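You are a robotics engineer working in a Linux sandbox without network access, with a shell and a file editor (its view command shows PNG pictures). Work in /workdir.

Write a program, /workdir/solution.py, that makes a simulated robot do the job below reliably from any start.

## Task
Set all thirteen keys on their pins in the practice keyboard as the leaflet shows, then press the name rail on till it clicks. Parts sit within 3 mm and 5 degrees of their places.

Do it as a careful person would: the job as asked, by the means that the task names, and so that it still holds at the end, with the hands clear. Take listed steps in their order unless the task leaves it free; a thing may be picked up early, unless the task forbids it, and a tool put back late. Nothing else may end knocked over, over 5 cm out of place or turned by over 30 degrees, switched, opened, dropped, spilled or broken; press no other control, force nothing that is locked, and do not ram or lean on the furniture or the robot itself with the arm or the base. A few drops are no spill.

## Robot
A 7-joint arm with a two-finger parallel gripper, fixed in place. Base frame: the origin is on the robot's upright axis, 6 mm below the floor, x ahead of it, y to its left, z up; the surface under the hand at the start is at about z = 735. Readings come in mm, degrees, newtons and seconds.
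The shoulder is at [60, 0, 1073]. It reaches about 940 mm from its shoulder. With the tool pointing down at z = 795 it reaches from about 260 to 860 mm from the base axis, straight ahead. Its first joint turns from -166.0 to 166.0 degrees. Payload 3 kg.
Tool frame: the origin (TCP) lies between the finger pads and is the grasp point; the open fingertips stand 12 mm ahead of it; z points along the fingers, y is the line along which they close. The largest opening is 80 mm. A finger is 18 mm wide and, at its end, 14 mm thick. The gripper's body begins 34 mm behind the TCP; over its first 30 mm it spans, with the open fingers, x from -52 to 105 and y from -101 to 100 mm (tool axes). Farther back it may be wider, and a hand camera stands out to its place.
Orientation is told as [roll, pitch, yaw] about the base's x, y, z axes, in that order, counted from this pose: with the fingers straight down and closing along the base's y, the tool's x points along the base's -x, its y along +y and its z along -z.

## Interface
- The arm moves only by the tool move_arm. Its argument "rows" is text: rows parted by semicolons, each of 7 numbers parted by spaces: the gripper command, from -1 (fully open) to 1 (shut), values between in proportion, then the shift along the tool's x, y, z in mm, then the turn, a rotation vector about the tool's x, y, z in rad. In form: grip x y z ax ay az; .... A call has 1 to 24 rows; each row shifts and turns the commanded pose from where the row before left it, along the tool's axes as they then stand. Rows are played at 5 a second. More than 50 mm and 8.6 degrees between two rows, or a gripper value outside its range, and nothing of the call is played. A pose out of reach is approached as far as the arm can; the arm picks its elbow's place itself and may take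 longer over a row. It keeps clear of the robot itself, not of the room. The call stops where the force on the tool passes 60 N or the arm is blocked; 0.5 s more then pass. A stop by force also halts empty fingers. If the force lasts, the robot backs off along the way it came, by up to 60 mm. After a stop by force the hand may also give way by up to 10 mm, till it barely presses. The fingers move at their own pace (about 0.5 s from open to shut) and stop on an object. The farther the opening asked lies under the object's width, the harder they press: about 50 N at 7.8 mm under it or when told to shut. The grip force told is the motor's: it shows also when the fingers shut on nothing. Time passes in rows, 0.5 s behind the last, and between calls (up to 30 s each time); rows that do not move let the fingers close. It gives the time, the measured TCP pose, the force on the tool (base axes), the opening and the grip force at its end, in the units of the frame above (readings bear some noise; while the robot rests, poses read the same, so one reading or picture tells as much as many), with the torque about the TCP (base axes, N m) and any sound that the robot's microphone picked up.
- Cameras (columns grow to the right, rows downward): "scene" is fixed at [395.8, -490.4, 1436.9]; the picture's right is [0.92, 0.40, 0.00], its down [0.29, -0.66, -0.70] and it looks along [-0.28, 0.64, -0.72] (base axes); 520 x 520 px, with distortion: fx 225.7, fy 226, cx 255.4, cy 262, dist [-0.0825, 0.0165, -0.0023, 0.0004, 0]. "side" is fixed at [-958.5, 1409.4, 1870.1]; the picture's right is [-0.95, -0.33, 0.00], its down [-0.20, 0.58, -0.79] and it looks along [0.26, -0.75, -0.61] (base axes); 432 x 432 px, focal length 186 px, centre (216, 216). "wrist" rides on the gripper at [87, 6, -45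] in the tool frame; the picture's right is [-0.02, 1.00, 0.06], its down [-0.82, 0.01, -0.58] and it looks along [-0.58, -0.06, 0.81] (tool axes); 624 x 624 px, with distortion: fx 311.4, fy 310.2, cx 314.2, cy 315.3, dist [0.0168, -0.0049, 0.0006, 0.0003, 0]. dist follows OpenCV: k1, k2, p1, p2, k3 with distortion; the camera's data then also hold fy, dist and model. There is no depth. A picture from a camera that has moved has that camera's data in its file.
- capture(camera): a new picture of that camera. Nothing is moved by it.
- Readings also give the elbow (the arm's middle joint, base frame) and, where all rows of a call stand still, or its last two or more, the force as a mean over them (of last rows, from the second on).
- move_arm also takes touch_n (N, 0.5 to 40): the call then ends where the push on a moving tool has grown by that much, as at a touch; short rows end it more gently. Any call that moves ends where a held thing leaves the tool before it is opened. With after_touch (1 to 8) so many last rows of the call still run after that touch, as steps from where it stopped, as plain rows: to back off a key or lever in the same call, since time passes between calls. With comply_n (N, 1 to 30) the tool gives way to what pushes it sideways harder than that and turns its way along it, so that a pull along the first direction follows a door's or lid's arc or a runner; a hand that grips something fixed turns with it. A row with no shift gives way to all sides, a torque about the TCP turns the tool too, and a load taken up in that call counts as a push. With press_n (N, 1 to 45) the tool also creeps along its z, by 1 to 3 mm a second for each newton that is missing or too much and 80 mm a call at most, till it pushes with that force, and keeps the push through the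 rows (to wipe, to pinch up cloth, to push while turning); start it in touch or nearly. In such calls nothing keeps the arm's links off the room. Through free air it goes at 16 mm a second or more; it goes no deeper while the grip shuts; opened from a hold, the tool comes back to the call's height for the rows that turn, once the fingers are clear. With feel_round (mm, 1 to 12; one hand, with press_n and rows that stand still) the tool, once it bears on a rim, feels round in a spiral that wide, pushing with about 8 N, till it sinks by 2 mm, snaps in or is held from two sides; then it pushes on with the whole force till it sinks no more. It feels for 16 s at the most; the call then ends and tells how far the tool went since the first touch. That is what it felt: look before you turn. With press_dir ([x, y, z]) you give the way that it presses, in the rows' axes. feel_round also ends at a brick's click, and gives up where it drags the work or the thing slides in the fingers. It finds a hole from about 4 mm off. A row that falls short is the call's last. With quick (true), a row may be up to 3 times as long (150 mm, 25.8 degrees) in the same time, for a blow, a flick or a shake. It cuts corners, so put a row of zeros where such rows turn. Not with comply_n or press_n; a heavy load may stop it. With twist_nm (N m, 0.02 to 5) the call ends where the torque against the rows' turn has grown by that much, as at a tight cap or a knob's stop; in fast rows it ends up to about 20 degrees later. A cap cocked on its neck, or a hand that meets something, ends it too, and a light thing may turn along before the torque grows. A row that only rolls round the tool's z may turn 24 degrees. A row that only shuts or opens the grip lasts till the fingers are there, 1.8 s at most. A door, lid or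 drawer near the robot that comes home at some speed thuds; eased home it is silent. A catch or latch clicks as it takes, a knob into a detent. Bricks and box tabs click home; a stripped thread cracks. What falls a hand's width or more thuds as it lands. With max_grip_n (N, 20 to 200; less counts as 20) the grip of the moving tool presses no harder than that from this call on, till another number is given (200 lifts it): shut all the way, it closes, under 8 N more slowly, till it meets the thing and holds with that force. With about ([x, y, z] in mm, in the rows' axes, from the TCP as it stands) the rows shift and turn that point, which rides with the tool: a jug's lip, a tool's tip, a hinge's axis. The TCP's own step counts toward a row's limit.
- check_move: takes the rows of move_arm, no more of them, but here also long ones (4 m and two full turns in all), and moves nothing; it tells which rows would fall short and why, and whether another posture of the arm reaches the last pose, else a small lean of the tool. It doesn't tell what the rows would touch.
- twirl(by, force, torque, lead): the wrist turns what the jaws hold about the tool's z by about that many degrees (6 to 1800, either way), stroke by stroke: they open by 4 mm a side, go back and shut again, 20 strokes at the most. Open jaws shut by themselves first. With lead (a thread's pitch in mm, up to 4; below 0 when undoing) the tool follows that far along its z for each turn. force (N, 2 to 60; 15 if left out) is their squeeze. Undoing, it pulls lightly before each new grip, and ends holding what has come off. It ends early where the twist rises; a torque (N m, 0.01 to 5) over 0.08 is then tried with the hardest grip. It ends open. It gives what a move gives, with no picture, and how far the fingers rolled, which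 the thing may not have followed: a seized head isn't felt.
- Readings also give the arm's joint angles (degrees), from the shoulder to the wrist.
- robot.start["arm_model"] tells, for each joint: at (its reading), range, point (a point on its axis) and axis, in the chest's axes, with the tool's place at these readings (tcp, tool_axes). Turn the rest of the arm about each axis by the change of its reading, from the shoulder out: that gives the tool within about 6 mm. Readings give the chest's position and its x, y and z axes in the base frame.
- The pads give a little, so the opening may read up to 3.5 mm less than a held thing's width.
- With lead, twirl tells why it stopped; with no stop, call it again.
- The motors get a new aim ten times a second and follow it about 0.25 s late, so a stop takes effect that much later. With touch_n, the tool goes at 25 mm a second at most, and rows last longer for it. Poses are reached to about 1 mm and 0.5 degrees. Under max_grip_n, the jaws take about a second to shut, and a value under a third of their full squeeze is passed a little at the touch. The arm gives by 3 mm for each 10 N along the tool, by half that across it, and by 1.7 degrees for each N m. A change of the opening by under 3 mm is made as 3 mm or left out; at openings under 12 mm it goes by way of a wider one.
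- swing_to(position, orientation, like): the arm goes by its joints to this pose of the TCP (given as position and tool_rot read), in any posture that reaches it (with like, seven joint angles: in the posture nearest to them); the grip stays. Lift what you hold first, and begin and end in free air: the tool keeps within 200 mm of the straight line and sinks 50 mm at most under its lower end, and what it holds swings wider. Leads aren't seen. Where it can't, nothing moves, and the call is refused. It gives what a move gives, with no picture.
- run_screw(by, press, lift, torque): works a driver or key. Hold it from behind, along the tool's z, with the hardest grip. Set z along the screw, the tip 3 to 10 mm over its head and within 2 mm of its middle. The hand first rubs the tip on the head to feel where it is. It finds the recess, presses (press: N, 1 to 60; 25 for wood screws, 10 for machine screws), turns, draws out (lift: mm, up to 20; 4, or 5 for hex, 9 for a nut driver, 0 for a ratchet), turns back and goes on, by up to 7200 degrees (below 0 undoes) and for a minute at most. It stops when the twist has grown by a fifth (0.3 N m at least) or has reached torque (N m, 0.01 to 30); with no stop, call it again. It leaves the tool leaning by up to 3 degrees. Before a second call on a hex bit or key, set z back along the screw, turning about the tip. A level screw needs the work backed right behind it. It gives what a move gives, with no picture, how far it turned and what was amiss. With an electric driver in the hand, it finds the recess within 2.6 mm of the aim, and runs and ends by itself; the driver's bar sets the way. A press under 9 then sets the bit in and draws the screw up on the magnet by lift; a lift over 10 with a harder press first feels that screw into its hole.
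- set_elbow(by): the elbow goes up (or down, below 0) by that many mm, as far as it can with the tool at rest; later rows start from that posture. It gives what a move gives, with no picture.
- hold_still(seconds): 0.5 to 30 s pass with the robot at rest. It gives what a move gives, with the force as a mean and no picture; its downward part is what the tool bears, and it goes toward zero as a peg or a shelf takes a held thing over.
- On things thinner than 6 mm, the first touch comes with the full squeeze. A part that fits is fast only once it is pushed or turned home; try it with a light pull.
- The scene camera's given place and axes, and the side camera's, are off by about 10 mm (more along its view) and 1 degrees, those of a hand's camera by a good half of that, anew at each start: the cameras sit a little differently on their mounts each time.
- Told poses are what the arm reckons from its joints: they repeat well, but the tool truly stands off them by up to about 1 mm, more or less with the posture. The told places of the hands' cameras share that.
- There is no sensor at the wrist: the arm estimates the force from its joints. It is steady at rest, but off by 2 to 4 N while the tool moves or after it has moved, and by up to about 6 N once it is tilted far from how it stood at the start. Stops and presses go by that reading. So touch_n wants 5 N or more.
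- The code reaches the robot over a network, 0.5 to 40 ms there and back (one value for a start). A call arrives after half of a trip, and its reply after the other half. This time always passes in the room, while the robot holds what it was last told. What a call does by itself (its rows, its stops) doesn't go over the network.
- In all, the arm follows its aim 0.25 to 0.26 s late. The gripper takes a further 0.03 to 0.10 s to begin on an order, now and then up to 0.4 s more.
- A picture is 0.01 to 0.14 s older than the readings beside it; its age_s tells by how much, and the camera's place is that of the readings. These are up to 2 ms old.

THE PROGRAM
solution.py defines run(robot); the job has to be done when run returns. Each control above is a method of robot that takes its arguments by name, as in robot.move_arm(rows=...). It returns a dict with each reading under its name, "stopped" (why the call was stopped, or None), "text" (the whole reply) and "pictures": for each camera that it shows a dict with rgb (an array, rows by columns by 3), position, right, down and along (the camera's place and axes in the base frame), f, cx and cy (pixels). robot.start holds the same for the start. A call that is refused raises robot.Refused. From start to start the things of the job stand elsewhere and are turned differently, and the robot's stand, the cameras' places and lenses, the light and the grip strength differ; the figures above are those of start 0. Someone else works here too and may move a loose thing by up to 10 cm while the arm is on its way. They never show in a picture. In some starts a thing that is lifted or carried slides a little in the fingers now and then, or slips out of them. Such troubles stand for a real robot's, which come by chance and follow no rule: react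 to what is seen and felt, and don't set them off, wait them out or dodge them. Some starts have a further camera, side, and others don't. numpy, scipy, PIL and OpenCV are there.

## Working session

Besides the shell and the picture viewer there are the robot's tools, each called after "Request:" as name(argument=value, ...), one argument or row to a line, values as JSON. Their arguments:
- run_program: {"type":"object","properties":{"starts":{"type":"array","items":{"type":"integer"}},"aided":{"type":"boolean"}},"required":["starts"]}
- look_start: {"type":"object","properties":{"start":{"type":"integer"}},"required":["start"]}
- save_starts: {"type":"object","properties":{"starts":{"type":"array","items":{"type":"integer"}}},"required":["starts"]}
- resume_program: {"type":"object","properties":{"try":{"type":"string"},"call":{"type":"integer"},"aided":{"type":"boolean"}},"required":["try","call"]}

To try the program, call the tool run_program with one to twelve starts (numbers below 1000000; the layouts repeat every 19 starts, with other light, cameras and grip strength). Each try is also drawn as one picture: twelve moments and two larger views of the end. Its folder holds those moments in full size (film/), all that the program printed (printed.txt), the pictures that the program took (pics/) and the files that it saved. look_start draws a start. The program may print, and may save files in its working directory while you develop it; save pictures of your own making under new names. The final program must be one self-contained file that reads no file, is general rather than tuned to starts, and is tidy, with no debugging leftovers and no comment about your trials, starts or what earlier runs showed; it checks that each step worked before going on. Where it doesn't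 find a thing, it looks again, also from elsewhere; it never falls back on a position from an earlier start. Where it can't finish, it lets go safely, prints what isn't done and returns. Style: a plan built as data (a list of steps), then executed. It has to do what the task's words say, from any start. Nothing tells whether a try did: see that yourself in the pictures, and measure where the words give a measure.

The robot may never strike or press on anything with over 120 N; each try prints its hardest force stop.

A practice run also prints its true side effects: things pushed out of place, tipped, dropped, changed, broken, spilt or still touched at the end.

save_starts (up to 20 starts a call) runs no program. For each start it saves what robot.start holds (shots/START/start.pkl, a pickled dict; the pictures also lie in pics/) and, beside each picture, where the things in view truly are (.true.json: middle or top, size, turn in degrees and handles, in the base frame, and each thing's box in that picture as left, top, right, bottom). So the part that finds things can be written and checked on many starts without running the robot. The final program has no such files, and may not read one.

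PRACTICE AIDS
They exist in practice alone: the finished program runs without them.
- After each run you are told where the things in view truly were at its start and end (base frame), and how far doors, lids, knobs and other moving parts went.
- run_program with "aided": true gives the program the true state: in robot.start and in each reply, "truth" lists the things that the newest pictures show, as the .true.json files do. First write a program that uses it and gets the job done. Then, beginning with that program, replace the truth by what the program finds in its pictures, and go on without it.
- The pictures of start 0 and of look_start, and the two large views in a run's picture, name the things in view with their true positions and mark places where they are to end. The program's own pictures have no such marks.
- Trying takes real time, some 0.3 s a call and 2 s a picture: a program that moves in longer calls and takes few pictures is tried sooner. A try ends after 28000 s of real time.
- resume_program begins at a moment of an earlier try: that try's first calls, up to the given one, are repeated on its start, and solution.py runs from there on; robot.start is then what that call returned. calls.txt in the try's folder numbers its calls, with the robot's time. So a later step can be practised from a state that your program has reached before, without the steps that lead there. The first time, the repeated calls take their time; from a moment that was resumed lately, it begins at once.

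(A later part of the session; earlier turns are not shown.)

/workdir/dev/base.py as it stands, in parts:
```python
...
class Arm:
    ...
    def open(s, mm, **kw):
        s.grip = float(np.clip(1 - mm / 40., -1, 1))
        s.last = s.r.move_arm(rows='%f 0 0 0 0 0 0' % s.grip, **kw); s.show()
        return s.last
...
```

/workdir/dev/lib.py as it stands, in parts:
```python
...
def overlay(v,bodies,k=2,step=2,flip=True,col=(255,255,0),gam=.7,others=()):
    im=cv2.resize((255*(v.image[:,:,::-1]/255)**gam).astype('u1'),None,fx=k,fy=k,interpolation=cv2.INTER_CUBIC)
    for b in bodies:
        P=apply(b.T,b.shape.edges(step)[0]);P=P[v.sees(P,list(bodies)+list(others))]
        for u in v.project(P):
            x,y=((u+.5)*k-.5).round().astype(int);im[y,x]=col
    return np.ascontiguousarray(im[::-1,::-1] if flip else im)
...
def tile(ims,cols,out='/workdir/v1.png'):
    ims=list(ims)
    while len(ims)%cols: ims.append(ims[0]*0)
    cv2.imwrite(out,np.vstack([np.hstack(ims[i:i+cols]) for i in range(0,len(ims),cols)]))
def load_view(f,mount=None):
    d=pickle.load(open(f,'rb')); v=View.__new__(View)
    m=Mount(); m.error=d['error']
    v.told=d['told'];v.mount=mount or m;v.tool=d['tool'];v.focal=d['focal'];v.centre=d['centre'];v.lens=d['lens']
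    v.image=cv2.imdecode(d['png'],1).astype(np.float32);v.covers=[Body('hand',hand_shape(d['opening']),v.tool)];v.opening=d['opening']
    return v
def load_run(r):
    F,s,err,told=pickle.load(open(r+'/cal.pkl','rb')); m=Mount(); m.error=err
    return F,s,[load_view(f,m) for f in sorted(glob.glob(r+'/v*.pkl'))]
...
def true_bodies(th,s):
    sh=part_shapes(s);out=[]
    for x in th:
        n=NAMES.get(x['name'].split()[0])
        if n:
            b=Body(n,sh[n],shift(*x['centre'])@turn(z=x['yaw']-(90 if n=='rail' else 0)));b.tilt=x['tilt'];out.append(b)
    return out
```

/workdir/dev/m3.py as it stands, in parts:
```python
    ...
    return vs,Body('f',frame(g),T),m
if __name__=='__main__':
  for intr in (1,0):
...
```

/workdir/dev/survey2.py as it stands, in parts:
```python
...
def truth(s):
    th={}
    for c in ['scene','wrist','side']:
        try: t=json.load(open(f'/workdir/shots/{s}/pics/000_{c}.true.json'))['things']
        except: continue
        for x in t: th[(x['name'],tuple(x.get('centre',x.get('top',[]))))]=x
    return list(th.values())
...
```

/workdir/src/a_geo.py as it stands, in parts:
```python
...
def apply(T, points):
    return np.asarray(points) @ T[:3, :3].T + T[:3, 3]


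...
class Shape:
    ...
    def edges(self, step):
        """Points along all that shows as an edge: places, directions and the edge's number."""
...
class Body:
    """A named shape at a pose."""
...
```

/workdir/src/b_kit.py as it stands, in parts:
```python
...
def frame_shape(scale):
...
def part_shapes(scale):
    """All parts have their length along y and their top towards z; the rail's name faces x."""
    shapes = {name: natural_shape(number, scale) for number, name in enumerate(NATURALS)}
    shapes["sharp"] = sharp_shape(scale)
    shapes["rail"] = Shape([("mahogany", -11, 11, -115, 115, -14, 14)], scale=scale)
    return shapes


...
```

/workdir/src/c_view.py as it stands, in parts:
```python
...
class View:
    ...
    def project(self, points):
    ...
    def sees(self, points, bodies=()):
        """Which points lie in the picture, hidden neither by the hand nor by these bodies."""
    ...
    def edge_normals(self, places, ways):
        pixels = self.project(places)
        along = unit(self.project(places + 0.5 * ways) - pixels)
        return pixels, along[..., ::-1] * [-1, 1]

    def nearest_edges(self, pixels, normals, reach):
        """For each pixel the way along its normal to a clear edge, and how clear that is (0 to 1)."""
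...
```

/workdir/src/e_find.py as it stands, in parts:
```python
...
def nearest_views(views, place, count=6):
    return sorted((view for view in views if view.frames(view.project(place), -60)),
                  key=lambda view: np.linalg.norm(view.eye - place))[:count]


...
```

```bash
cd /workdir && grep -v '^$' runs/010_start1/printed.txt | grep -v '^      \.' | grep -v '\[view' | cut -c1-200; grep -A22 'D relook' runs/010_start1/printed.txt | cut -c1-170; python3 - <<'EOF'
exec(open('/workdir/dev/lib.py').read())
tile([overlay(load_view('/workdir/runs/010_start1/v%03d.pkl'%n),[],k=1,gam=1) for n in (34,35,36,38,39,40)],3)
EOF
```

```text
mount [  0.69   0.39 -11.21  -0.1   -0.06  -0.13] frame [308.66 473.6  732.54   0.     0.   -50.92] 0.9311374012224101
touch 3 4.242699779917075 [ 0.21  0.41 -0.19]
touch 2 3.3426997799170977 [ 0.47  0.11 -0.1 ]
touch 1 2.4426997799171204 [0.23 0.03 0.02]
touch 0 1.4426997799171204 [0.13 0.01 0.74]
touch -1 1.3426997799170977 [-0.14 -0.55  2.95]
touch -2 1.3426997799170977 [-0.68 -1.15  5.78]
touch -3 1.3426997799170977 [-1.16 -1.9   8.35]
touch -4 1.3426997799170977 [-1.66 -2.63 10.93]
touch -5 1.3426997799170977 [-2.2  -3.39 13.62]
touch 3 4.44269977991712 [1.06 0.14 0.29]
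touch 2 3.4426997799171204 [1.16 0.19 0.41]
touch 1 2.4426997799171204 [0.99 0.2  0.62]
touch 0 1.4426997799171204 [0.67 0.24 0.82]
touch -1 1.4426997799171204 [ 0.39 -0.61  3.3 ]
touch -2 1.4426997799171204 [ 0.17 -1.16  5.89]
touch -3 1.3426997799170977 [-0.08 -2.06  8.15]
touch -4 1.3426997799170977 [-0.35 -2.97 10.48]
touch -5 1.3426997799170977 [-0.6  -3.93 12.83]
C relook [-0.13 -0.51  0.04 -0.21 -0.03  0.06] 0.9545463953378066 (0.7683769046192955, 226.84248293003355) 10.672244935474737
width 12.44930705434362 10.8
C held [ 0.09 -0.36 -1.6  -0.22 -0.04 -0.12] 0.94 frame [ 0.17 -0.23 -0.13  0.02  0.04  0.07] 0.8 rel [-0.44  0.43 74.8  -0.13  0.09 -0.26]
C held [ 0.06 -0.38 -1.61 -0.25 -0.02 -0.09] 0.94 frame [-0.02 -0.01  0.09 -0.01  0.   -0.01] 0.82 rel [-0.17 -0.29 28.4  -0.11 -0.17  0.06]
C held [ 0.04 -0.38 -1.61 -0.25 -0.02 -0.07] 0.94 frame [ 0.03 -0.07  0.04 -0.    0.    0.  ] 0.82 rel [-0.21 -0.37 28.34 -0.12 -0.18  0.09]
C held [ 0.03 -0.37 -1.61 -0.25 -0.06 -0.04] 0.94 frame [-0.07  0.22 -0.05 -0.03 -0.02  0.01] 0.82 rel [ 0.58  0.31 16.62  0.18  0.2   0.12]
C seated [ 0.51  0.28  1.08 -0.25 -0.28  0.04] 0.9618707461264527 frame [-0.22 -0.3   0.09  0.02  0.01  0.02]
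D relook [ 0.23 -0.47  0.44 -0.17  0.02  0.04] 0.9445219174870905 (0.7468317508087438, 218.8316325033687) 10.848771486960345
width 12.449307054343622 10.8
D held [-0.07 -0.67 -1.7  -0.36 -0.01  0.1 ] 0.69 frame [ 0.11 -0.12 -0.1   0.    0.04 -0.02] 0.8 rel [-0.02 -0.84 74.73 -0.44  0.06  0.04]
D held [-0.08 -0.6  -2.27 -0.55 -0.04  0.12] 0.89 frame [ 0.07  0.24  0.03 -0.01 -0.03  0.01] 0.81 rel [ 0.07  0.19 27.49 -0.27 -0.25  0.06]
D held [-0.07 -0.59 -2.28 -0.54 -0.04  0.1 ] 0.88 frame [ 0.22 -0.18 -0.03  0.01 -0.02  0.01] 0.82 rel [ 0.02  0.26 27.7   0.02  0.14  0.04]
D held [-0.05 -0.6  -2.25 -0.54 -0.07  0.09] 0.88 frame [-0.18  0.06  0.05 -0.    0.01 -0.02] 0.8 rel [ 0.08 -0.14 17.35  0.02  0.13  0.05]
D seated [-0.   -0.22  1.03 -0.28  0.06  0.06] 0.9194870477105365 frame [-0.05 -0.01 -0.02  0.02  0.    0.01]
E relook [ 0.39 -0.55  0.54 -0.07  0.04  0.03] 0.9496588832741484 (0.7908111420028033, 289.266450588316) 10.60170318970404
width 12.449307054343622 10.8
E held [-0.03 -0.24 -0.91 -0.37 -0.07  0.04] 0.8 frame [-0.08  0.18  0.15  0.02  0.05  0.  ] 0.8 rel [-0.06 -0.32 74.92 -0.38  0.01  0.29]
E held [-0.06 -0.22 -0.91 -0.35 -0.08  0.07] 0.85 frame [ 0.23 -0.24 -0.04 -0.01 -0.04 -0.03] 0.81 rel [ 0.25 -0.18 28.29  0.01 -0.26 -0.15]
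E held [-0.06 -0.23 -0.9  -0.36 -0.09  0.07] 0.85 frame [-0.09  0.   -0.21 -0.   -0.01  0.01] 0.8 rel [-0.55  0.48 28.5   0.28  0.14 -0.15]
E held [-0.05 -0.2  -0.93 -0.34 -0.11  0.06] 0.87 frame [ 0.02  0.19 -0.05  0.01 -0.02  0.01] 0.81 rel [ 0.72 -0.61 17.16 -0.06 -0.26 -0.16]
E seated [ 0.47  0.22  0.94 -0.24 -0.39  0.11] 0.9431273446443977 frame [-0.31  0.05  0.22 -0.    0.02  0.01]
F relook [-0.14 -0.01 -0.35 -0.31 -0.03  0.02] 0.9649533487639381 (0.8131555675964985, 290.9852138304046) 10.473491944540115
Traceback (most recent call last):
  File "solution.py", line 1015, in run
    arm.slide(part.T @ G, pace=5, touch_n=8)
    ~~~~~~~~~^^^^^^^^^^^^^^^^^^^^^^^^^^^^^^^
  File "solution.py", line 812, in slide
    self.go(self.straight(self.aim, goal, pace), rest, **options)
    ~~~~~~~^^^^^^^^^^^^^^^^^^^^^^^^^^^^^^^^^^^^^^^^^^^^^^^^^^^^^^
  File "solution.py", line 809, in go
    raise Setback(f"the arm stopped: {self.state['stopped'] or 'out of reach'}")
<run_path>.Setback: the arm stopped: stopped in row 4: the force on the tool changed by as much as was asked; the commanded pose now lies on the row's line, as far along as the tool got
D relook [ 0.23 -0.47  0.44 -0.17  0.02  0.04] 0.9445219174870905 (0.7468317508087438, 218.8316325033687) 10.848771486960345
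      . t127.7 n3  [65.6, 693.0, 774.0] err [-0.5, -0.0, -0.9, 0.0, -0.2, 0.2] F [1.0, -1.6, -1.1] op 20.0 0.1 J [87, 48, 2, 90, -2, 40, 50]  
      . t129.0 n3 {'touch_n': 8} [65.5, 692.5, 760.4] err [-0.1, -0.3, -1.3, 0.0, -0.2, 0.2] F [1.2, -1.3, -0.8] op 20.0 0.0 J [87, 50, 2, 90, -2, 39, 50]  
      . t129.9 n0  [65.5, 692.6, 760.4] err [-0.1, -0.3, -1.3, 0.0, -0.2, 0.2] F [1.3, -1.2, -0.9] op 10.8 50.5 J [87, 50, 2, 90, -2, 39, 50]  
width 12.449307054343622 10.8
      . t133.5 n13  [246.0, 492.9, 862.8] err [-0.3, -0.2, -1.3, -0.2, 0.2, 0.1] F [1.0, 0.8, 0.1] op 10.8 50.0 J [70, 16, -1, 132, 1, 31, 29]  
   [view 28]
D held [-0.07 -0.67 -1.7  -0.36 -0.01  0.1 ] 0.69 frame [ 0.11 -0.12 -0.1   0.    0.04 -0.02] 0.8 rel [-0.02 -0.84 74.73 -0.44  0.06  0.04]
      . t135.1 n3  [246.1, 493.3, 815.8] err [0.1, -0.0, -1.3, 0.1, 0.3, 0.0] F [1.4, 0.1, -1.2] op 10.8 50.1 J [70, 22, -1, 131, 0, 25, 29]  
   [view 29]
D held [-0.08 -0.6  -2.27 -0.55 -0.04  0.12] 0.89 frame [ 0.07  0.24  0.03 -0.01 -0.03  0.01] 0.81 rel [ 0.07  0.19 27.49 -0.27 -0.25  0.06]
      . t136.4 n1  [246.1, 493.2, 815.8] err [-0.1, -0.1, -1.0, -0.1, 0.2, -0.0] F [1.2, 0.2, -1.0] op 10.8 50.1 J [70, 22, -1, 131, 0, 25, 29]  
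   [view 30]
D held [-0.07 -0.59 -2.28 -0.54 -0.04  0.1 ] 0.88 frame [ 0.22 -0.18 -0.03  0.01 -0.02  0.01] 0.82 rel [ 0.02  0.26 27.7   0.02  0.14  0.04]
      . t138.3 n4 {'touch_n': 6} [246.1, 492.9, 805.5] err [-0.2, -0.5, -1.4, -0.2, 0.3, -0.1] F [0.6, -0.6, -0.9] op 10.8 50.1 J [70, 24, 0, 131, 0, 23, 29]  
   [view 31]
D held [-0.05 -0.6  -2.25 -0.54 -0.07  0.09] 0.88 frame [-0.18  0.06  0.05 -0.    0.01 -0.02] 0.8 rel [ 0.08 -0.14 17.35  0.02  0.13  0.05]
      . t140.1 n4 {'touch_n': 6} [245.8, 492.8, 795.4] err [0.2, -0.5, -1.1, 0.0, -0.1, -0.1] F [1.4, 0.1, -0.3] op 10.8 50.2 J [70, 25, -1, 131, 0, 22, 30]  
   [view 32]
      . t141.1 n0  [245.9, 492.8, 795.4] err [0.2, -0.6, -1.1, 0.0, -0.1, -0.1] F [1.5, 0.1, 0.0] op 20.8 0.2 J [70, 25, -1, 131, 0, 22, 30]  
      . t142.1 n1  [245.7, 492.7, 810.3] err [0.4, -0.5, -1.0, 0.0, -0.1, -0.1] F [1.0, -0.2, -0.4] op 20.8 0.0 J [70, 23, -1, 132, 0, 24, 30]  
      . t143.4 n2  [245.6, 492.8, 880.1] err [0.4, -0.4, -0.8, 0.0, -0.0, -0.1] F [0.2, 0.3, -0.2] op 80.0 0.1 J [70, 13, -1, 132, 0, 33, 30]  
   [view 33]
```

View /workdir/v1.png

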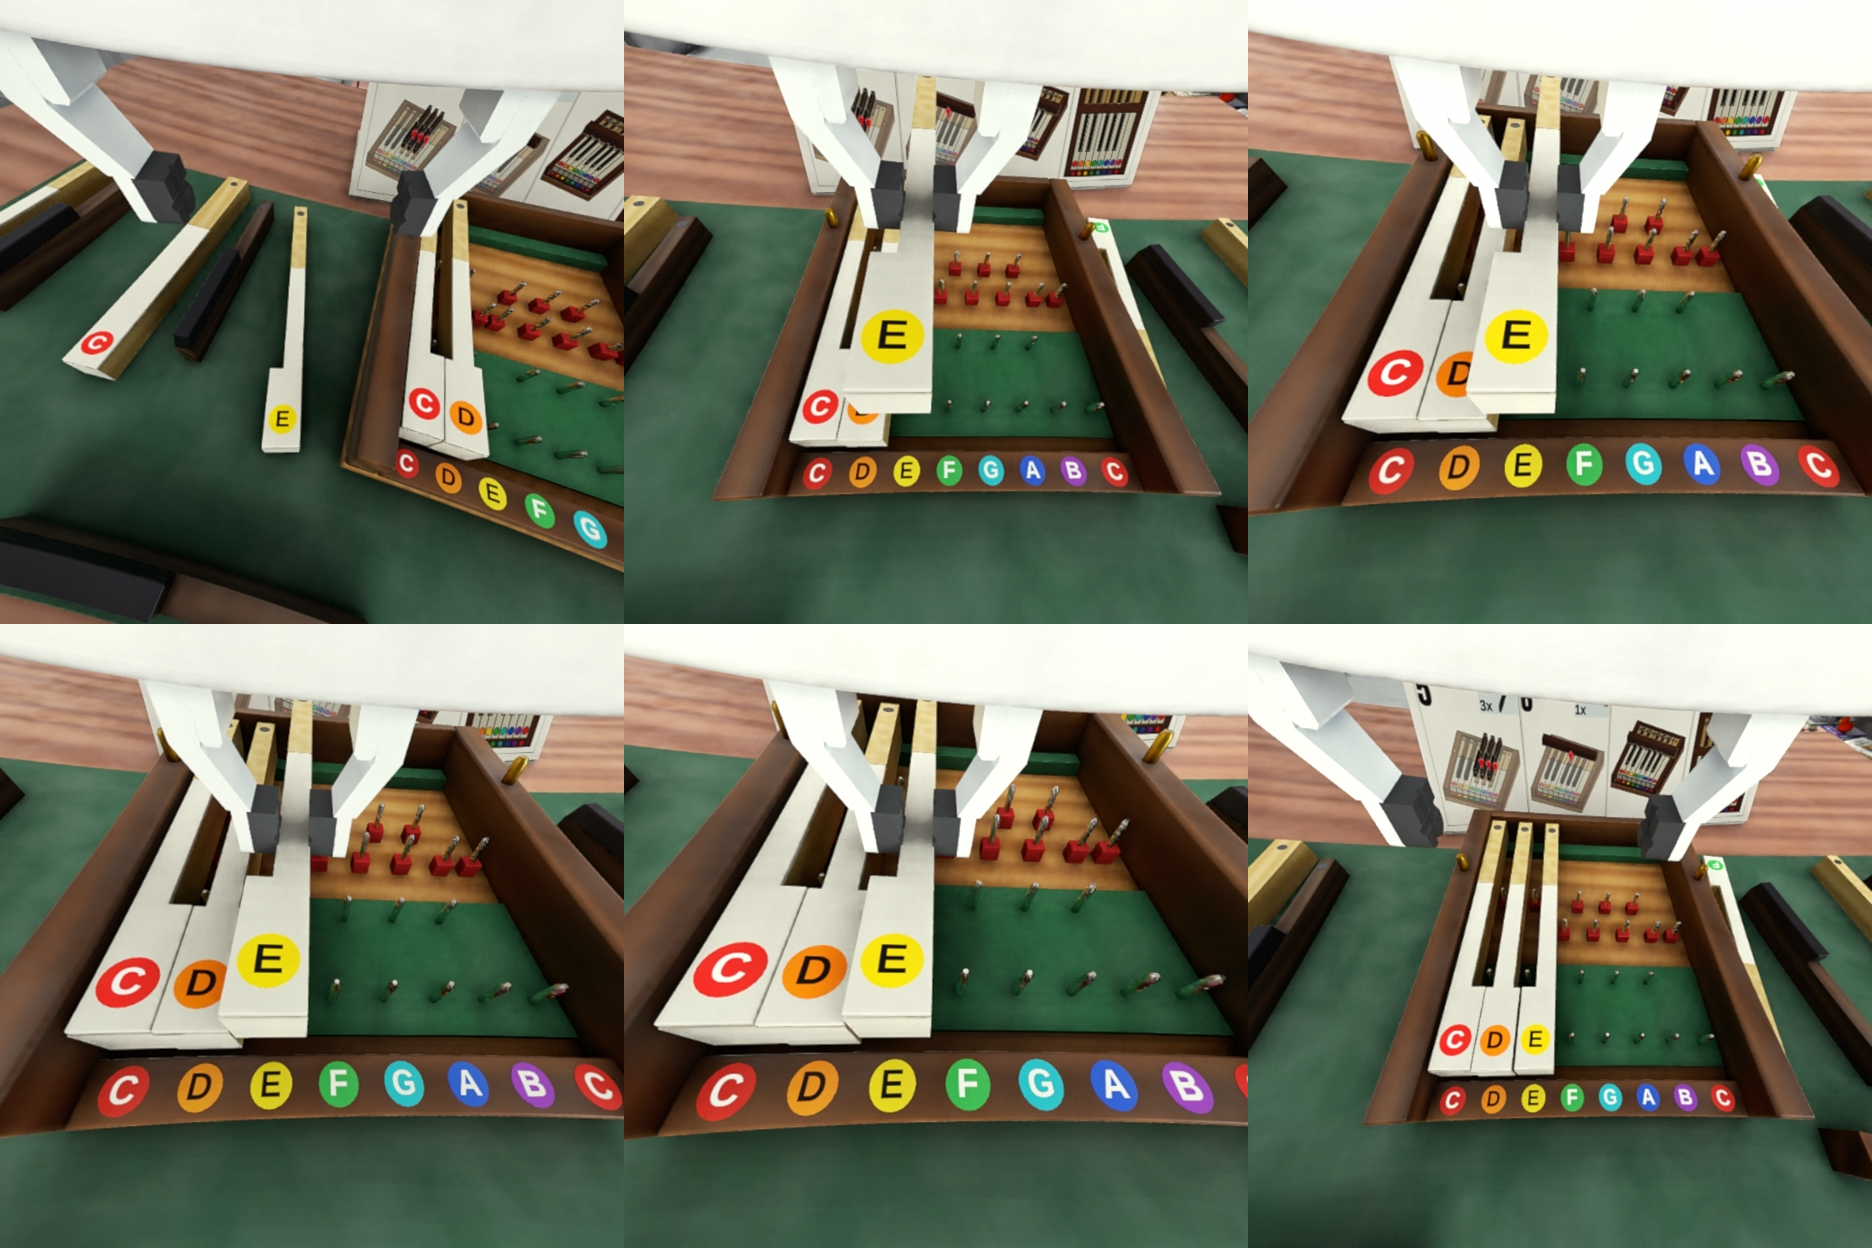

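```bash
cd /workdir && grep -B1 '^touch' runs/010_start1/printed.txt | grep err | head -6 | cut -c1-120;  grep -A22 -E '(C|E) relook' runs/010_start1/printed.txt | grep err | cut -c1-130; tail -22 runs/010_start1/calls.txt | cut -c1-330 | head -14
```

```text
      . t73.2 n1  [338.9, 373.1, 800.0] err [0.7, 0.1, -1.2, -0.1, 0.2, -0.0] F [0.2, 0.4, -0.1] op 0.0 38.1 J [66, 19, 
      . t74.5 n1  [338.8, 373.0, 799.1] err [0.7, -0.0, -1.3, -0.1, 0.2, -0.0] F [0.5, 0.1, -0.1] op 0.0 38.7 J [66, 19,
      . t75.8 n1  [338.7, 373.1, 798.2] err [0.8, -0.0, -1.4, -0.1, 0.2, -0.0] F [0.2, 0.1, 0.0] op 0.0 38.6 J [66, 19, 
      . t77.1 n1  [338.7, 373.2, 797.2] err [0.9, 0.0, -1.4, -0.1, 0.2, -0.0] F [-0.1, -0.6, 2.7] op 0.0 38.6 J [66, 19,
      . t78.5 n1  [338.6, 373.1, 797.1] err [0.9, -0.1, -2.3, -0.1, 0.2, -0.0] F [-0.1, -0.5, 3.1] op 0.0 38.1 J [66, 19
      . t79.8 n1  [338.6, 373.1, 797.1] err [0.9, -0.1, -3.3, -0.1, 0.2, -0.0] F [-0.6, -1.1, 5.7] op 0.0 38.6 J [66, 19
      . t108.1 n3  [429.6, 268.5, 774.1] err [0.4, 0.7, -1.1, -0.3, -0.1, -0.1] F [2.4, 0.1, -0.9] op 20.6 0.0 J [46, 22, -8, 143,
      . t109.4 n3 {'touch_n': 8} [430.1, 268.8, 760.0] err [-0.1, 0.6, -1.0, 0.1, 0.2, -0.1] F [1.3, -0.1, -0.2] op 20.6 0.1 J [46
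      . t110.3 n0  [430.1, 268.9, 760.2] err [-0.2, 0.6, -1.2, 0.1, 0.2, -0.1] F [1.4, -0.2, 0.1] op 10.8 50.0 J [46, 25, -7, 142,
      . t114.1 n14  [229.5, 513.9, 862.8] err [-0.2, 0.3, -1.3, -0.2, -0.0, 0.1] F [0.4, 0.2, -1.7] op 10.8 49.7 J [73, 18, -2, 12
      . t115.8 n3  [229.4, 513.1, 816.2] err [-0.1, 0.3, -1.6, 0.0, 0.1, 0.0] F [0.3, 0.2, -0.8] op 10.8 49.9 J [73, 24, -1, 128, 
      . t117.0 n1  [229.4, 513.1, 816.2] err [0.1, 0.5, -2.1, 0.2, 0.2, -0.0] F [0.3, 0.3, -0.9] op 10.8 49.9 J [73, 24, -1, 128, 
      . t118.9 n4 {'touch_n': 6} [230.1, 512.9, 804.0] err [0.1, 0.1, -1.3, -0.0, 0.1, -0.1] F [0.1, -1.3, -0.6] op 10.8 49.9 J [7
      . t120.5 n3 {'touch_n': 6} [230.0, 513.1, 797.5] err [-0.2, -0.4, -0.8, -0.2, -0.1, -0.2] F [0.5, 0.2, -0.3] op 10.8 49.9 J 
      . t121.5 n0  [229.2, 513.3, 797.6] err [0.3, 0.3, -0.9, 0.2, 0.2, -0.2] F [0.9, -0.3, -0.2] op 20.8 0.1 J [73, 26, -1, 128, 
      . t122.5 n1  [229.1, 513.5, 813.0] err [0.2, 0.5, -1.3, 0.2, 0.2, -0.2] F [0.9, -0.5, -0.3] op 20.8 0.1 J [73, 24, -1, 128, 
      . t123.8 n2  [229.6, 512.7, 883.3] err [0.3, -0.4, -1.6, -0.2, -0.0, -0.2] F [1.6, 0.2, -0.8] op 80.0 0.0 J [72, 15, -1, 129
      . t146.7 n3  [160.9, 558.0, 773.7] err [0.4, -0.4, -0.8, -0.1, 0.0, -0.1] F [-0.4, 1.1, -0.6] op 20.0 0.1 J [76, 33, 3, 121,
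      . t148.0 n3 {'touch_n': 8} [160.7, 558.3, 759.2] err [0.2, -0.1, -0.3, -0.1, 0.0, -0.1] F [-0.1, 0.5, -0.2] op 20.0 0.1 J [7
      . t149.3 n0  [160.8, 558.2, 759.3] err [0.3, -0.2, -0.4, -0.1, 0.0, -0.1] F [-0.1, 0.6, -0.1] op 10.8 50.0 J [76, 35, 2, 121
      . t151.8 n8  [262.3, 472.2, 862.3] err [0.1, -0.2, -0.9, -0.2, 0.1, -0.2] F [-0.1, 0.0, -1.0] op 10.8 49.8 J [67, 14, 0, 134
      . t153.5 n3  [262.4, 472.3, 815.2] err [0.2, -0.4, -0.9, 0.1, 0.1, -0.0] F [0.8, 0.3, -1.1] op 10.8 49.6 J [69, 21, -2, 134,
      . t154.8 n1  [262.3, 473.4, 815.3] err [-0.2, 0.4, -1.3, -0.0, -0.2, 0.1] F [0.7, 0.0, -0.9] op 10.8 49.6 J [69, 21, -2, 134
      . t156.7 n4 {'touch_n': 6} [262.2, 471.7, 804.1] err [0.5, -0.2, -1.4, 0.2, -0.1, 0.3] F [0.6, 0.8, -0.1] op 10.8 50.5 J [69
      . t158.5 n4 {'touch_n': 6} [262.6, 472.6, 793.8] err [0.3, -0.3, -0.9, 0.1, 0.1, 0.1] F [0.6, 0.9, -0.8] op 10.8 49.9 J [68,
      . t159.5 n0  [262.6, 472.5, 793.9] err [0.3, -0.4, -1.0, 0.1, 0.1, 0.1] F [0.5, 0.9, -0.4] op 20.8 0.0 J [68, 24, -1, 133, 2
      . t160.4 n1  [262.5, 472.4, 808.7] err [0.5, -0.4, -0.8, 0.1, 0.1, 0.1] F [0.6, 0.4, -0.2] op 20.8 0.0 J [68, 22, -1, 134, 2
      . t161.8 n2  [262.5, 472.4, 878.9] err [0.5, -0.4, -1.0, -0.0, -0.1, 0.0] F [0.5, -1.0, 0.2] op 79.6 0.1 J [68, 12, -1, 135,
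103 146.7 s move_arm
104 148.0 s move_arm
105 149.3 s move_arm
106 151.8 s move_arm
107 151.9 s capture
108 153.5 s move_arm
109 153.6 s capture
110 154.8 s move_arm
111 154.8 s capture
112 156.7 s move_arm
113 156.7 s capture
114 158.5 s move_arm
115 158.6 s capture
116 159.5 s move_arm
```

```bash
cd /workdir && cat > dev/m5.py <<'EOF'
exec(open('/workdir/dev/lib.py').read())
def resid(items,shape0,minn=60):
    acc={}
    for b,v,others,s in items:
        P,W,N=b.shape.edges(3*s);Pw,Ww=apply(b.T,P),W@b.T[:3,:3].T
        m=v.sees(Pw,[b]+others)
        if not m.any(): continue
        px,n=v.edge_normals(Pw[m],Ww[m]);g=10*((v.project(Pw[m]+.1*b.T[:3,:3].T[:,None])-px)*n).sum(2).T
        d,c=v.nearest_edges(px,n,np.clip(1.8*np.linalg.norm(g,axis=1),2,30))
        rad=(g*np.cross(W[m],UP)).sum(1)*(np.abs(W[m]).max(1)<.9999)
        for k in np.unique(N[m]):
            q=N[m]==k;acc.setdefault(k,[]).append(np.c_[g[q],rad[q],d[q]/s,c[q]])
    P,W,N=shape0.edges(3)
    for k,a in sorted(acc.items()):
        a=np.concatenate(a)
        if len(a)<minn: continue
        x=np.zeros(4)
        for _ in range(8):
            w=a[:,5]/(1+((a[:,4]-a[:,:4]@x)/.6)**2);H=a[:,:4].T@(w[:,None]*a[:,:4])+np.eye(4)*.5;x=np.linalg.solve(H,a[:,:4].T@(w*a[:,4]))
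        p=P[N==k]
        print(k,p.mean(0).round(1),'xyz'[np.abs(W[N==k][0]).argmax()],len(a),'clear %.2f'%a[:,5].mean(),'d',x.round(1),'mad %.2f'%np.median(np.abs(a[:,4]-a[:,:4]@x)))
if __name__=='__main__':
    items=[]
    for r in ['010_start1','009_start4','009_start10','009_start12','009_start14']:
        F,s,V=load_run('/workdir/runs/'+r);fr=Body('frame',frame_shape(s),F)
        for v in V[1:10]: items.append((fit(fr,[v],(),(2,1,1),(1,1,1,.1,.1,.3))[0],v,[],s))
    resid(items,frame_shape(1),400)
EOF
python3 dev/m5.py
```

```text
0 [   0. -138.    0.] x 1747 clear 0.97 d [-0.   0.   1.4  0. ] mad 0.10
1 [   0. -138.   12.] x 1733 clear 0.83 d [ 0.  -0.4 -0.4  0. ] mad 0.53
4 [-115.    0.    0.] y 646 clear 0.97 d [0.1 0.  1.7 0. ] mad 0.09
5 [115.   0.   0.] y 924 clear 0.97 d [-0.4  0.  -1.3  0. ] mad 0.11
6 [-115.    0.   12.] y 646 clear 0.96 d [-0.4 -0.  -4.2  0. ] mad 0.13
7 [115.   0.  12.] y 924 clear 0.82 d [ 1.1 -0.   6.4  0. ] mad 0.27
16 [-115.    0.   12.] y 646 clear 0.96 d [-0.4 -0.  -4.2  0. ] mad 0.13
18 [-115.    0.   55.] y 3391 clear 0.86 d [0.2 0.  0.3 0. ] mad 0.22
19 [-95.   0.  55.] y 3655 clear 0.87 d [-0. -0.  0.  0.] mad 0.29
22 [ -95.  -138.    33.5] z 451 clear 0.83 d [-0.1  0.3  0.   0. ] mad 0.75
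29 [115.   0.  12.] y 924 clear 0.82 d [ 1.1 -0.   6.4  0. ] mad 0.27
30 [95.  0. 55.] y 3524 clear 0.87 d [ 0.2 -0.   0.2  0. ] mad 0.41
31 [115.   0.  55.] y 3355 clear 0.86 d [-0.  -0.   0.1  0. ] mad 0.20
32 [  95.  -138.    33.5] z 406 clear 0.84 d [0.7 0.  0.  0. ] mad 0.70
34 [ 115.  -138.    33.5] z 405 clear 0.87 d [-0.4  0.4  0.   0. ] mad 0.24
36 [   0. -138.   12.] x 1466 clear 0.83 d [ 0.  -0.4 -0.6  0. ] mad 0.53
37 [   0. -138.   32.] x 2695 clear 0.88 d [ 0.  -0.1 -0.4  0. ] mad 0.21
38 [   0.  -119.3   12. ] x 1056 clear 0.51 d [-0.  -2.5 -5.5  0. ] mad 0.54
39 [   0.  -119.3   32. ] x 2707 clear 0.92 d [-0.  -0.  -0.1  0. ] mad 0.15
47 [  0.  126.3  55.9] x 2282 clear 0.84 d [-0.   0.8 -0.4  0. ] mad 0.15
49 [  0.  138.   55.9] x 2243 clear 0.81 d [ 0.  -0.3 -0.1  0. ] mad 0.18
56 [   0. -110.   12.] x 1465 clear 0.70 d [ 0.   1.5 -1.4  0. ] mad 0.83
57 [   0.  -110.    23.9] x 2716 clear 0.94 d [0.  0.1 0.2 0. ] mad 0.14
58 [  0.  -32.2  23.9] x 2792 clear 0.87 d [-0.  -0.1  0.4  0. ] mad 0.15
59 [-95.  -71.1  23.9] y 918 clear 0.91 d [-0.  -0.  -0.3  0. ] mad 0.17
60 [ 95.  -71.1  23.9] y 806 clear 0.90 d [-0.1 -0.  -0.2  0. ] mad 0.15
65 [  0.  -32.2  20.8] x 619 clear 0.90 d [ 0.  -0.  -1.6  0. ] mad 0.17
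66 [  0.  105.7  20.8] x 2518 clear 0.93 d [ 0.   0.2 -0.4  0. ] mad 0.09
67 [-95.   36.8  20.8] y 1537 clear 0.85 d [-0.3  0.   0.3  0. ] mad 0.14
68 [95.  36.8 20.8] y 1413 clear 0.82 d [-0.   0.   0.7  0. ] mad 0.15
69 [  0.  105.7  30. ] x 2482 clear 0.80 d [ 0.   0.2 -0.2  0. ] mad 0.13
71 [  0. 122.  30.] x 2403 clear 0.98 d [-0.  -0.2  0.2  0. ] mad 0.08
234 [ -82.2 -128.5   32.2] y 1226 clear 0.91 d [ 0. -0. -0.  0.] mad 0.14
235 [ -58.8 -128.5   32.2] y 1266 clear 0.96 d [ 0.  0.  0. -0.] mad 0.09
236 [ -35.2 -128.5   32.2] y 1343 clear 0.97 d [ 0. -0. -0.  0.] mad 0.08
237 [ -11.8 -128.5   32.2] y 1350 clear 0.95 d [-0. -0. -0. -0.] mad 0.09
238 [  11.8 -128.5   32.2] y 1331 clear 0.96 d [-0. -0. -0.  0.] mad 0.09
239 [  35.2 -128.5   32.2] y 1269 clear 0.93 d [-0. -0. -0.  0.] mad 0.11
240 [  58.7 -128.5   32.2] y 1230 clear 0.89 d [-0. -0.  0. -0.] mad 0.12
241 [  82.2 -128.5   32.2] y 1182 clear 0.89 d [-0.1 -0.   0.1  0. ] mad 0.13
```

```bash
cd /workdir && cat > dev/m6.py <<'EOF'
__name__='x';exec(open('/workdir/dev/m5.py').read())
items={}
for r in ['010_start1','009_start4','009_start8','009_start9','009_start10','009_start12','009_start14']:
    F,s,V=load_run('/workdir/runs/'+r);fr=Body('frame',frame_shape(s),F);th=truth(int(r.split('start')[1]))
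    t=[x for x in th if 'frame' in x['name']][0]
    print(r,round(s,4),np.array(t['size'])/[230,276,70],np.array(t['size'])/s,t['foot_top_z'],F[2,3].round(1),[round(max(x['size'])/s,1) for x in th if x['name'] in('name rail','red dot key')])
    B=[b for b in true_bodies(th,s) if not b.tilt]
    V=V[10:20]
    for b in B:
        o=[fr]+[x for x in B if x is not b];W=nearest_views(V,b.place,5);c=fit(b,W,o)[0]
        for v in W: items.setdefault(b.name,[]).append((fit(c,[v],o,(1,1),(.5,.5,.2,.1,.1,.2))[0],v,o,s))
for n in ('D','high C','sharp','rail'):
    print(n);resid(items[n],part_shapes(1)[n],70)
EOF
python3 dev/m6.py
```

```text
010_start1 0.9311 [0.93 0.93 0.93] [229.83 276.01  69.81] [733.0, 798.0] 732.5 [np.float64(239.5), np.float64(229.8)]
009_start4 0.9814 [0.98 0.98 0.99] [230.29 276.14  70.31] [734.0, 803.0] 734.0 [np.float64(239.5), np.float64(230.3)]
009_start8 0.9329 [0.93 0.93 0.93] [230.46 276.55  69.67] [729.0, 794.0] 728.6 [np.float64(240.1), np.float64(230.5)]
009_start9 0.9584 [0.96 0.96 0.96] [229.56 275.47  69.91] [738.0, 805.0] 737.6 [np.float64(240.0), np.float64(229.6)]
009_start10 0.9908 [0.99 0.99 0.99] [230.11 276.53  69.64] [741.0, 811.0] 741.6 [np.float64(240.2), np.float64(230.1)]
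009_start12 0.9702 [0.97 0.97 0.97] [229.85 275.2   70.09] [745.0, 812.0] 744.5 [np.float64(240.2), np.float64(229.8)]
009_start14 0.959 [0.96 0.96 0.96] [230.44 276.32  69.86] [742.0, 810.0] 742.1 [np.float64(239.8), np.float64(230.4)]
D
0 [   0. -120.  -11.] x 120 clear 0.97 d [-0.  -0.5  0.4  0. ] mad 0.12
1 [   0. -120.   11.] x 259 clear 0.73 d [ 0.  -0.1 -0.2  0. ] mad 0.19
3 [  0. -70.  11.] x 135 clear 0.93 d [ 0.   0.4 -0.   0. ] mad 0.13
4 [-11.2 -95.  -11. ] y 341 clear 0.91 d [ 0.1 -0.  -0.1  0. ] mad 0.17
5 [ 11.2 -95.  -11. ] y 225 clear 0.92 d [ 0.  -0.   0.4  0. ] mad 0.12
6 [-11.2 -95.   11. ] y 545 clear 0.98 d [-0.3 -0.  -0.2  0. ] mad 0.15
7 [ 11.2 -95.   11. ] y 576 clear 0.97 d [ 0.3 -0.  -0.2  0. ] mad 0.13
8 [ -11.2 -120.     0. ] z 224 clear 0.91 d [-0.3 -0.1 -0.   0. ] mad 0.34
9 [-11.2 -70.    0. ] z 186 clear 0.91 d [0.1 0.3 0.  0. ] mad 0.34
10 [  11.2 -120.     0. ] z 167 clear 0.93 d [0.3 0.  0.  0. ] mad 0.21
11 [ 11.2 -70.    0. ] z 180 clear 0.89 d [-0.5  0.4  0.   0. ] mad 0.25
13 [ 0. 28. 11.] x 175 clear 0.54 d [-0.  -0.1  0.   0. ] mad 0.15
14 [ -6.7 -21.  -11. ] y 670 clear 0.89 d [ 0.3  0.  -0.   0. ] mad 0.27
15 [  6.7 -21.  -11. ] y 452 clear 0.89 d [0.  0.  0.6 0. ] mad 0.14
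16 [ -6.7 -21.   11. ] y 1147 clear 0.98 d [-0.2 -0.  -0.4  0. ] mad 0.16
17 [  6.7 -21.   11. ] y 1152 clear 0.97 d [ 0.2 -0.  -0.3  0. ] mad 0.13
18 [ -6.7 -70.    0. ] z 96 clear 0.93 d [ 0.4  0.  -0.   0. ] mad 0.38
19 [-6.7 28.   0. ] z 168 clear 0.67 d [-0.1 -0.3  0.   0. ] mad 0.45
21 [ 6.7 28.   0. ] z 118 clear 0.48 d [-0.3 -0.3  0.   0. ] mad 0.93
23 [ 0. 28. 11.] x 175 clear 0.54 d [-0.  -0.1  0.   0. ] mad 0.15
25 [  0. 120.  11.] x 175 clear 0.96 d [ 0.   0.3 -0.1  0. ] mad 0.13
26 [ -6.7  74.  -11. ] y 651 clear 0.92 d [ 0.2  0.  -0.4  0. ] mad 0.15
27 [  6.7  74.  -11. ] y 434 clear 0.91 d [-0.   0.   0.3  0. ] mad 0.17
28 [-6.7 74.  11. ] y 1085 clear 0.97 d [-0.2 -0.  -0.2  0. ] mad 0.14
29 [ 6.7 74.  11. ] y 1085 clear 0.97 d [ 0.2 -0.  -0.1  0. ] mad 0.11
30 [-6.7 28.   0. ] z 168 clear 0.67 d [-0.1 -0.3  0.   0. ] mad 0.45
31 [ -6.7 120.    0. ] z 168 clear 0.94 d [ 0.  -0.3  0.   0. ] mad 0.21
32 [ 6.7 28.   0. ] z 118 clear 0.48 d [-0.3 -0.3  0.   0. ] mad 0.93
33 [  6.7 120.    0. ] z 112 clear 0.91 d [-0.2  0.1 -0.   0. ] mad 0.12
34 [  -0.  -103.9   11.2] y 1213 clear 0.85 d [-0.   0.1  0.1 -0.2] mad 0.13
35 [ -0.  108.   11.2] y 595 clear 0.84 d [ 0.   0.  -0.2 -0.4] mad 0.23
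high C
0 [   0. -120.  -11.] x 120 clear 0.97 d [-0.  -0.5  0.5  0. ] mad 0.12
1 [   0. -120.   11.] x 273 clear 0.77 d [-0.  -0.  -0.1  0. ] mad 0.15
2 [-11.2 -95.  -11. ] y 355 clear 0.88 d [-0.1 -0.   0.4  0. ] mad 0.10
3 [ 11.2 -95.  -11. ] y 238 clear 0.92 d [-0.   0.  -0.1  0. ] mad 0.08
4 [-11.2 -95.   11. ] y 581 clear 0.98 d [-0.3 -0.  -0.3  0. ] mad 0.12
5 [ 11.2 -95.   11. ] y 583 clear 0.97 d [ 0.3  0.  -0.1  0. ] mad 0.13
6 [ -11.2 -120.     0. ] z 224 clear 0.87 d [-0.3 -0.1  0.   0. ] mad 0.24
7 [  11.2 -120.     0. ] z 177 clear 0.94 d [0.3 0.  0.  0. ] mad 0.22
9 [ 0. 28. 11.] x 280 clear 0.71 d [-0. -0.  0.  0.] mad 0.11
10 [-11.2 -21.  -11. ] y 683 clear 0.90 d [-0.2 -0.   0.3  0. ] mad 0.07
11 [ 11.2 -21.  -11. ] y 462 clear 0.91 d [-0.1 -0.   0.4  0. ] mad 0.13
12 [-11.2 -21.   11. ] y 1140 clear 0.98 d [-0.3 -0.  -0.3  0. ] mad 0.12
13 [ 11.2 -21.   11. ] y 1137 clear 0.98 d [ 0.3 -0.  -0.1  0. ] mad 0.14
14 [-11.2  28.    0. ] z 168 clear 0.55 d [ 0.4  0.  -0.   0. ] mad 0.55
15 [11.2 28.   0. ] z 118 clear 0.72 d [-0.2 -0.6  0.   0. ] mad 0.92
17 [ 0. 28. 11.] x 280 clear 0.71 d [-0. -0.  0.  0.] mad 0.11
19 [  0. 120.  11.] x 275 clear 0.96 d [ 0.   0.3 -0.1  0. ] mad 0.10
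20 [-11.2  74.  -11. ] y 651 clear 0.86 d [-0.1 -0.   0.1  0. ] mad 0.09
21 [ 11.2  74.  -11. ] y 434 clear 0.93 d [-0.   0.  -0.3  0. ] mad 0.10
22 [-11.2  74.   11. ] y 1079 clear 0.97 d [-0.3  0.  -0.   0. ] mad 0.10
23 [11.2 74.  11. ] y 1068 clear 0.97 d [0.4 0.  0.  0. ] mad 0.11
24 [-11.2  28.    0. ] z 168 clear 0.55 d [ 0.4  0.  -0.   0. ] mad 0.55
25 [-11.2 120.    0. ] z 168 clear 0.84 d [0.6 0.3 0.  0. ] mad 0.33
26 [11.2 28.   0. ] z 118 clear 0.72 d [-0.2 -0.6  0.   0. ] mad 0.92
27 [ 11.2 120.    0. ] z 112 clear 0.88 d [-0.3  0.2 -0.   0. ] mad 0.21
28 [  -0.  -103.9   11.2] y 1279 clear 0.94 d [ 0.   0.1  0.2 -0.2] mad 0.13
29 [ -0.  108.   11.2] y 578 clear 0.82 d [ 0.1 -0.  -0.1 -0.4] mad 0.17
sharp
0 [  0. -94. -17.] x 181 clear 0.83 d [ 0. -0.  0.  0.] mad 0.25
1 [  0. -94.   5.] x 198 clear 0.89 d [-0.   0.3 -0.   0. ] mad 0.17
2 [  0.  94. -17.] x 153 clear 0.88 d [ 0.  -0.1 -0.1  0. ] mad 0.13
3 [ 0. 94.  5.] x 618 clear 0.73 d [-0.   0.  -0.1  0. ] mad 0.11
4 [ -6.   0. -17.] y 4582 clear 0.83 d [ 0.  -0.  -0.1  0. ] mad 0.16
5 [  6.   0. -17.] y 4984 clear 0.85 d [-0.  -0.  -0.1  0. ] mad 0.15
6 [-6.  0.  5.] y 7505 clear 0.86 d [-0.1 -0.   0.1  0. ] mad 0.15
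7 [6. 0. 5.] y 7780 clear 0.84 d [0.  0.  0.1 0. ] mad 0.19
8 [ -6. -94.  -6.] z 758 clear 0.78 d [0.1 0.1 0.  0. ] mad 0.21
9 [-6. 94. -6.] z 770 clear 0.80 d [ 0.1 -0.2 -0.   0. ] mad 0.20
10 [  6. -94.  -6.] z 803 clear 0.80 d [-0.1 -0.   0.   0. ] mad 0.21
11 [ 6. 94. -6.] z 766 clear 0.77 d [ 0.  -0.1  0.   0. ] mad 0.24
12 [  0.  -93.7   5. ] x 184 clear 0.90 d [-0.  -0.   0.1  0. ] mad 0.16
13 [  0.  -93.7  17. ] x 606 clear 0.33 d [ 0.   0.3 -0.8  0. ] mad 1.32
14 [ 0.  -0.5  5. ] x 300 clear 0.87 d [-0.   0.1  0.3  0. ] mad 0.21
15 [ 0.  -0.5 17. ] x 628 clear 0.74 d [-0.   0.2 -0.7  0. ] mad 0.33
16 [ -5.6 -47.1   5. ] y 2270 clear 0.77 d [-0.5 -0.   0.7  0. ] mad 0.30
17 [  5.6 -47.1   5. ] y 2591 clear 0.78 d [0.3 0.  0.5 0. ] mad 0.26
18 [ -5.6 -47.1  17. ] y 4983 clear 0.81 d [ 0.1 -0.  -0.1  0. ] mad 0.30
19 [  5.6 -47.1  17. ] y 4958 clear 0.81 d [-0.1  0.  -0.1  0. ] mad 0.31
20 [ -5.6 -93.7  11. ] z 407 clear 0.65 d [0.3 0.8 0.  0. ] mad 0.62
21 [-5.6 -0.5 11. ] z 516 clear 0.80 d [ 0.1 -0.1 -0.   0. ] mad 0.38
22 [  5.6 -93.7  11. ] z 433 clear 0.67 d [-0.2  0.7  0.   0. ] mad 0.61
23 [ 5.6 -0.5 11. ] z 490 clear 0.78 d [ 0.  -0.1 -0.   0. ] mad 0.42
24 [-0.  82.   5.2] y 2641 clear 0.76 d [ 0.1 -0.1  0.2 -0. ] mad 0.17
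rail
1 [   0. -115.   14.] x 152 clear 0.79 d [-0.  -0.1 -0.2  0. ] mad 0.15
3 [  0. 115.  14.] x 127 clear 0.80 d [-0.   0.  -0.1  0. ] mad 0.16
4 [-11.   0. -14.] y 616 clear 0.78 d [-0.  -0.   2.9  0. ] mad 0.64
5 [ 11.   0. -14.] y 889 clear 0.80 d [-0.7  0.  -1.2  0. ] mad 0.26
6 [-11.   0.  14.] y 1446 clear 0.80 d [ 0.1  0.  -0.2  0. ] mad 0.17
7 [11.  0. 14.] y 1485 clear 0.95 d [-0.1  0.  -0.2  0. ] mad 0.08
8 [ -11. -115.    0.] z 115 clear 0.76 d [ 0.1  0.3 -0.   0. ] mad 0.28
9 [-11. 115.   0.] z 90 clear 0.71 d [ 0.1  0.  -0.   0. ] mad 0.28
10 [  11. -115.    0.] z 130 clear 0.84 d [-0.3  0.2 -0.   0. ] mad 0.17
11 [ 11. 115.   0.] z 129 clear 0.87 d [-0.2 -0.2 -0.   0. ] mad 0.24
```

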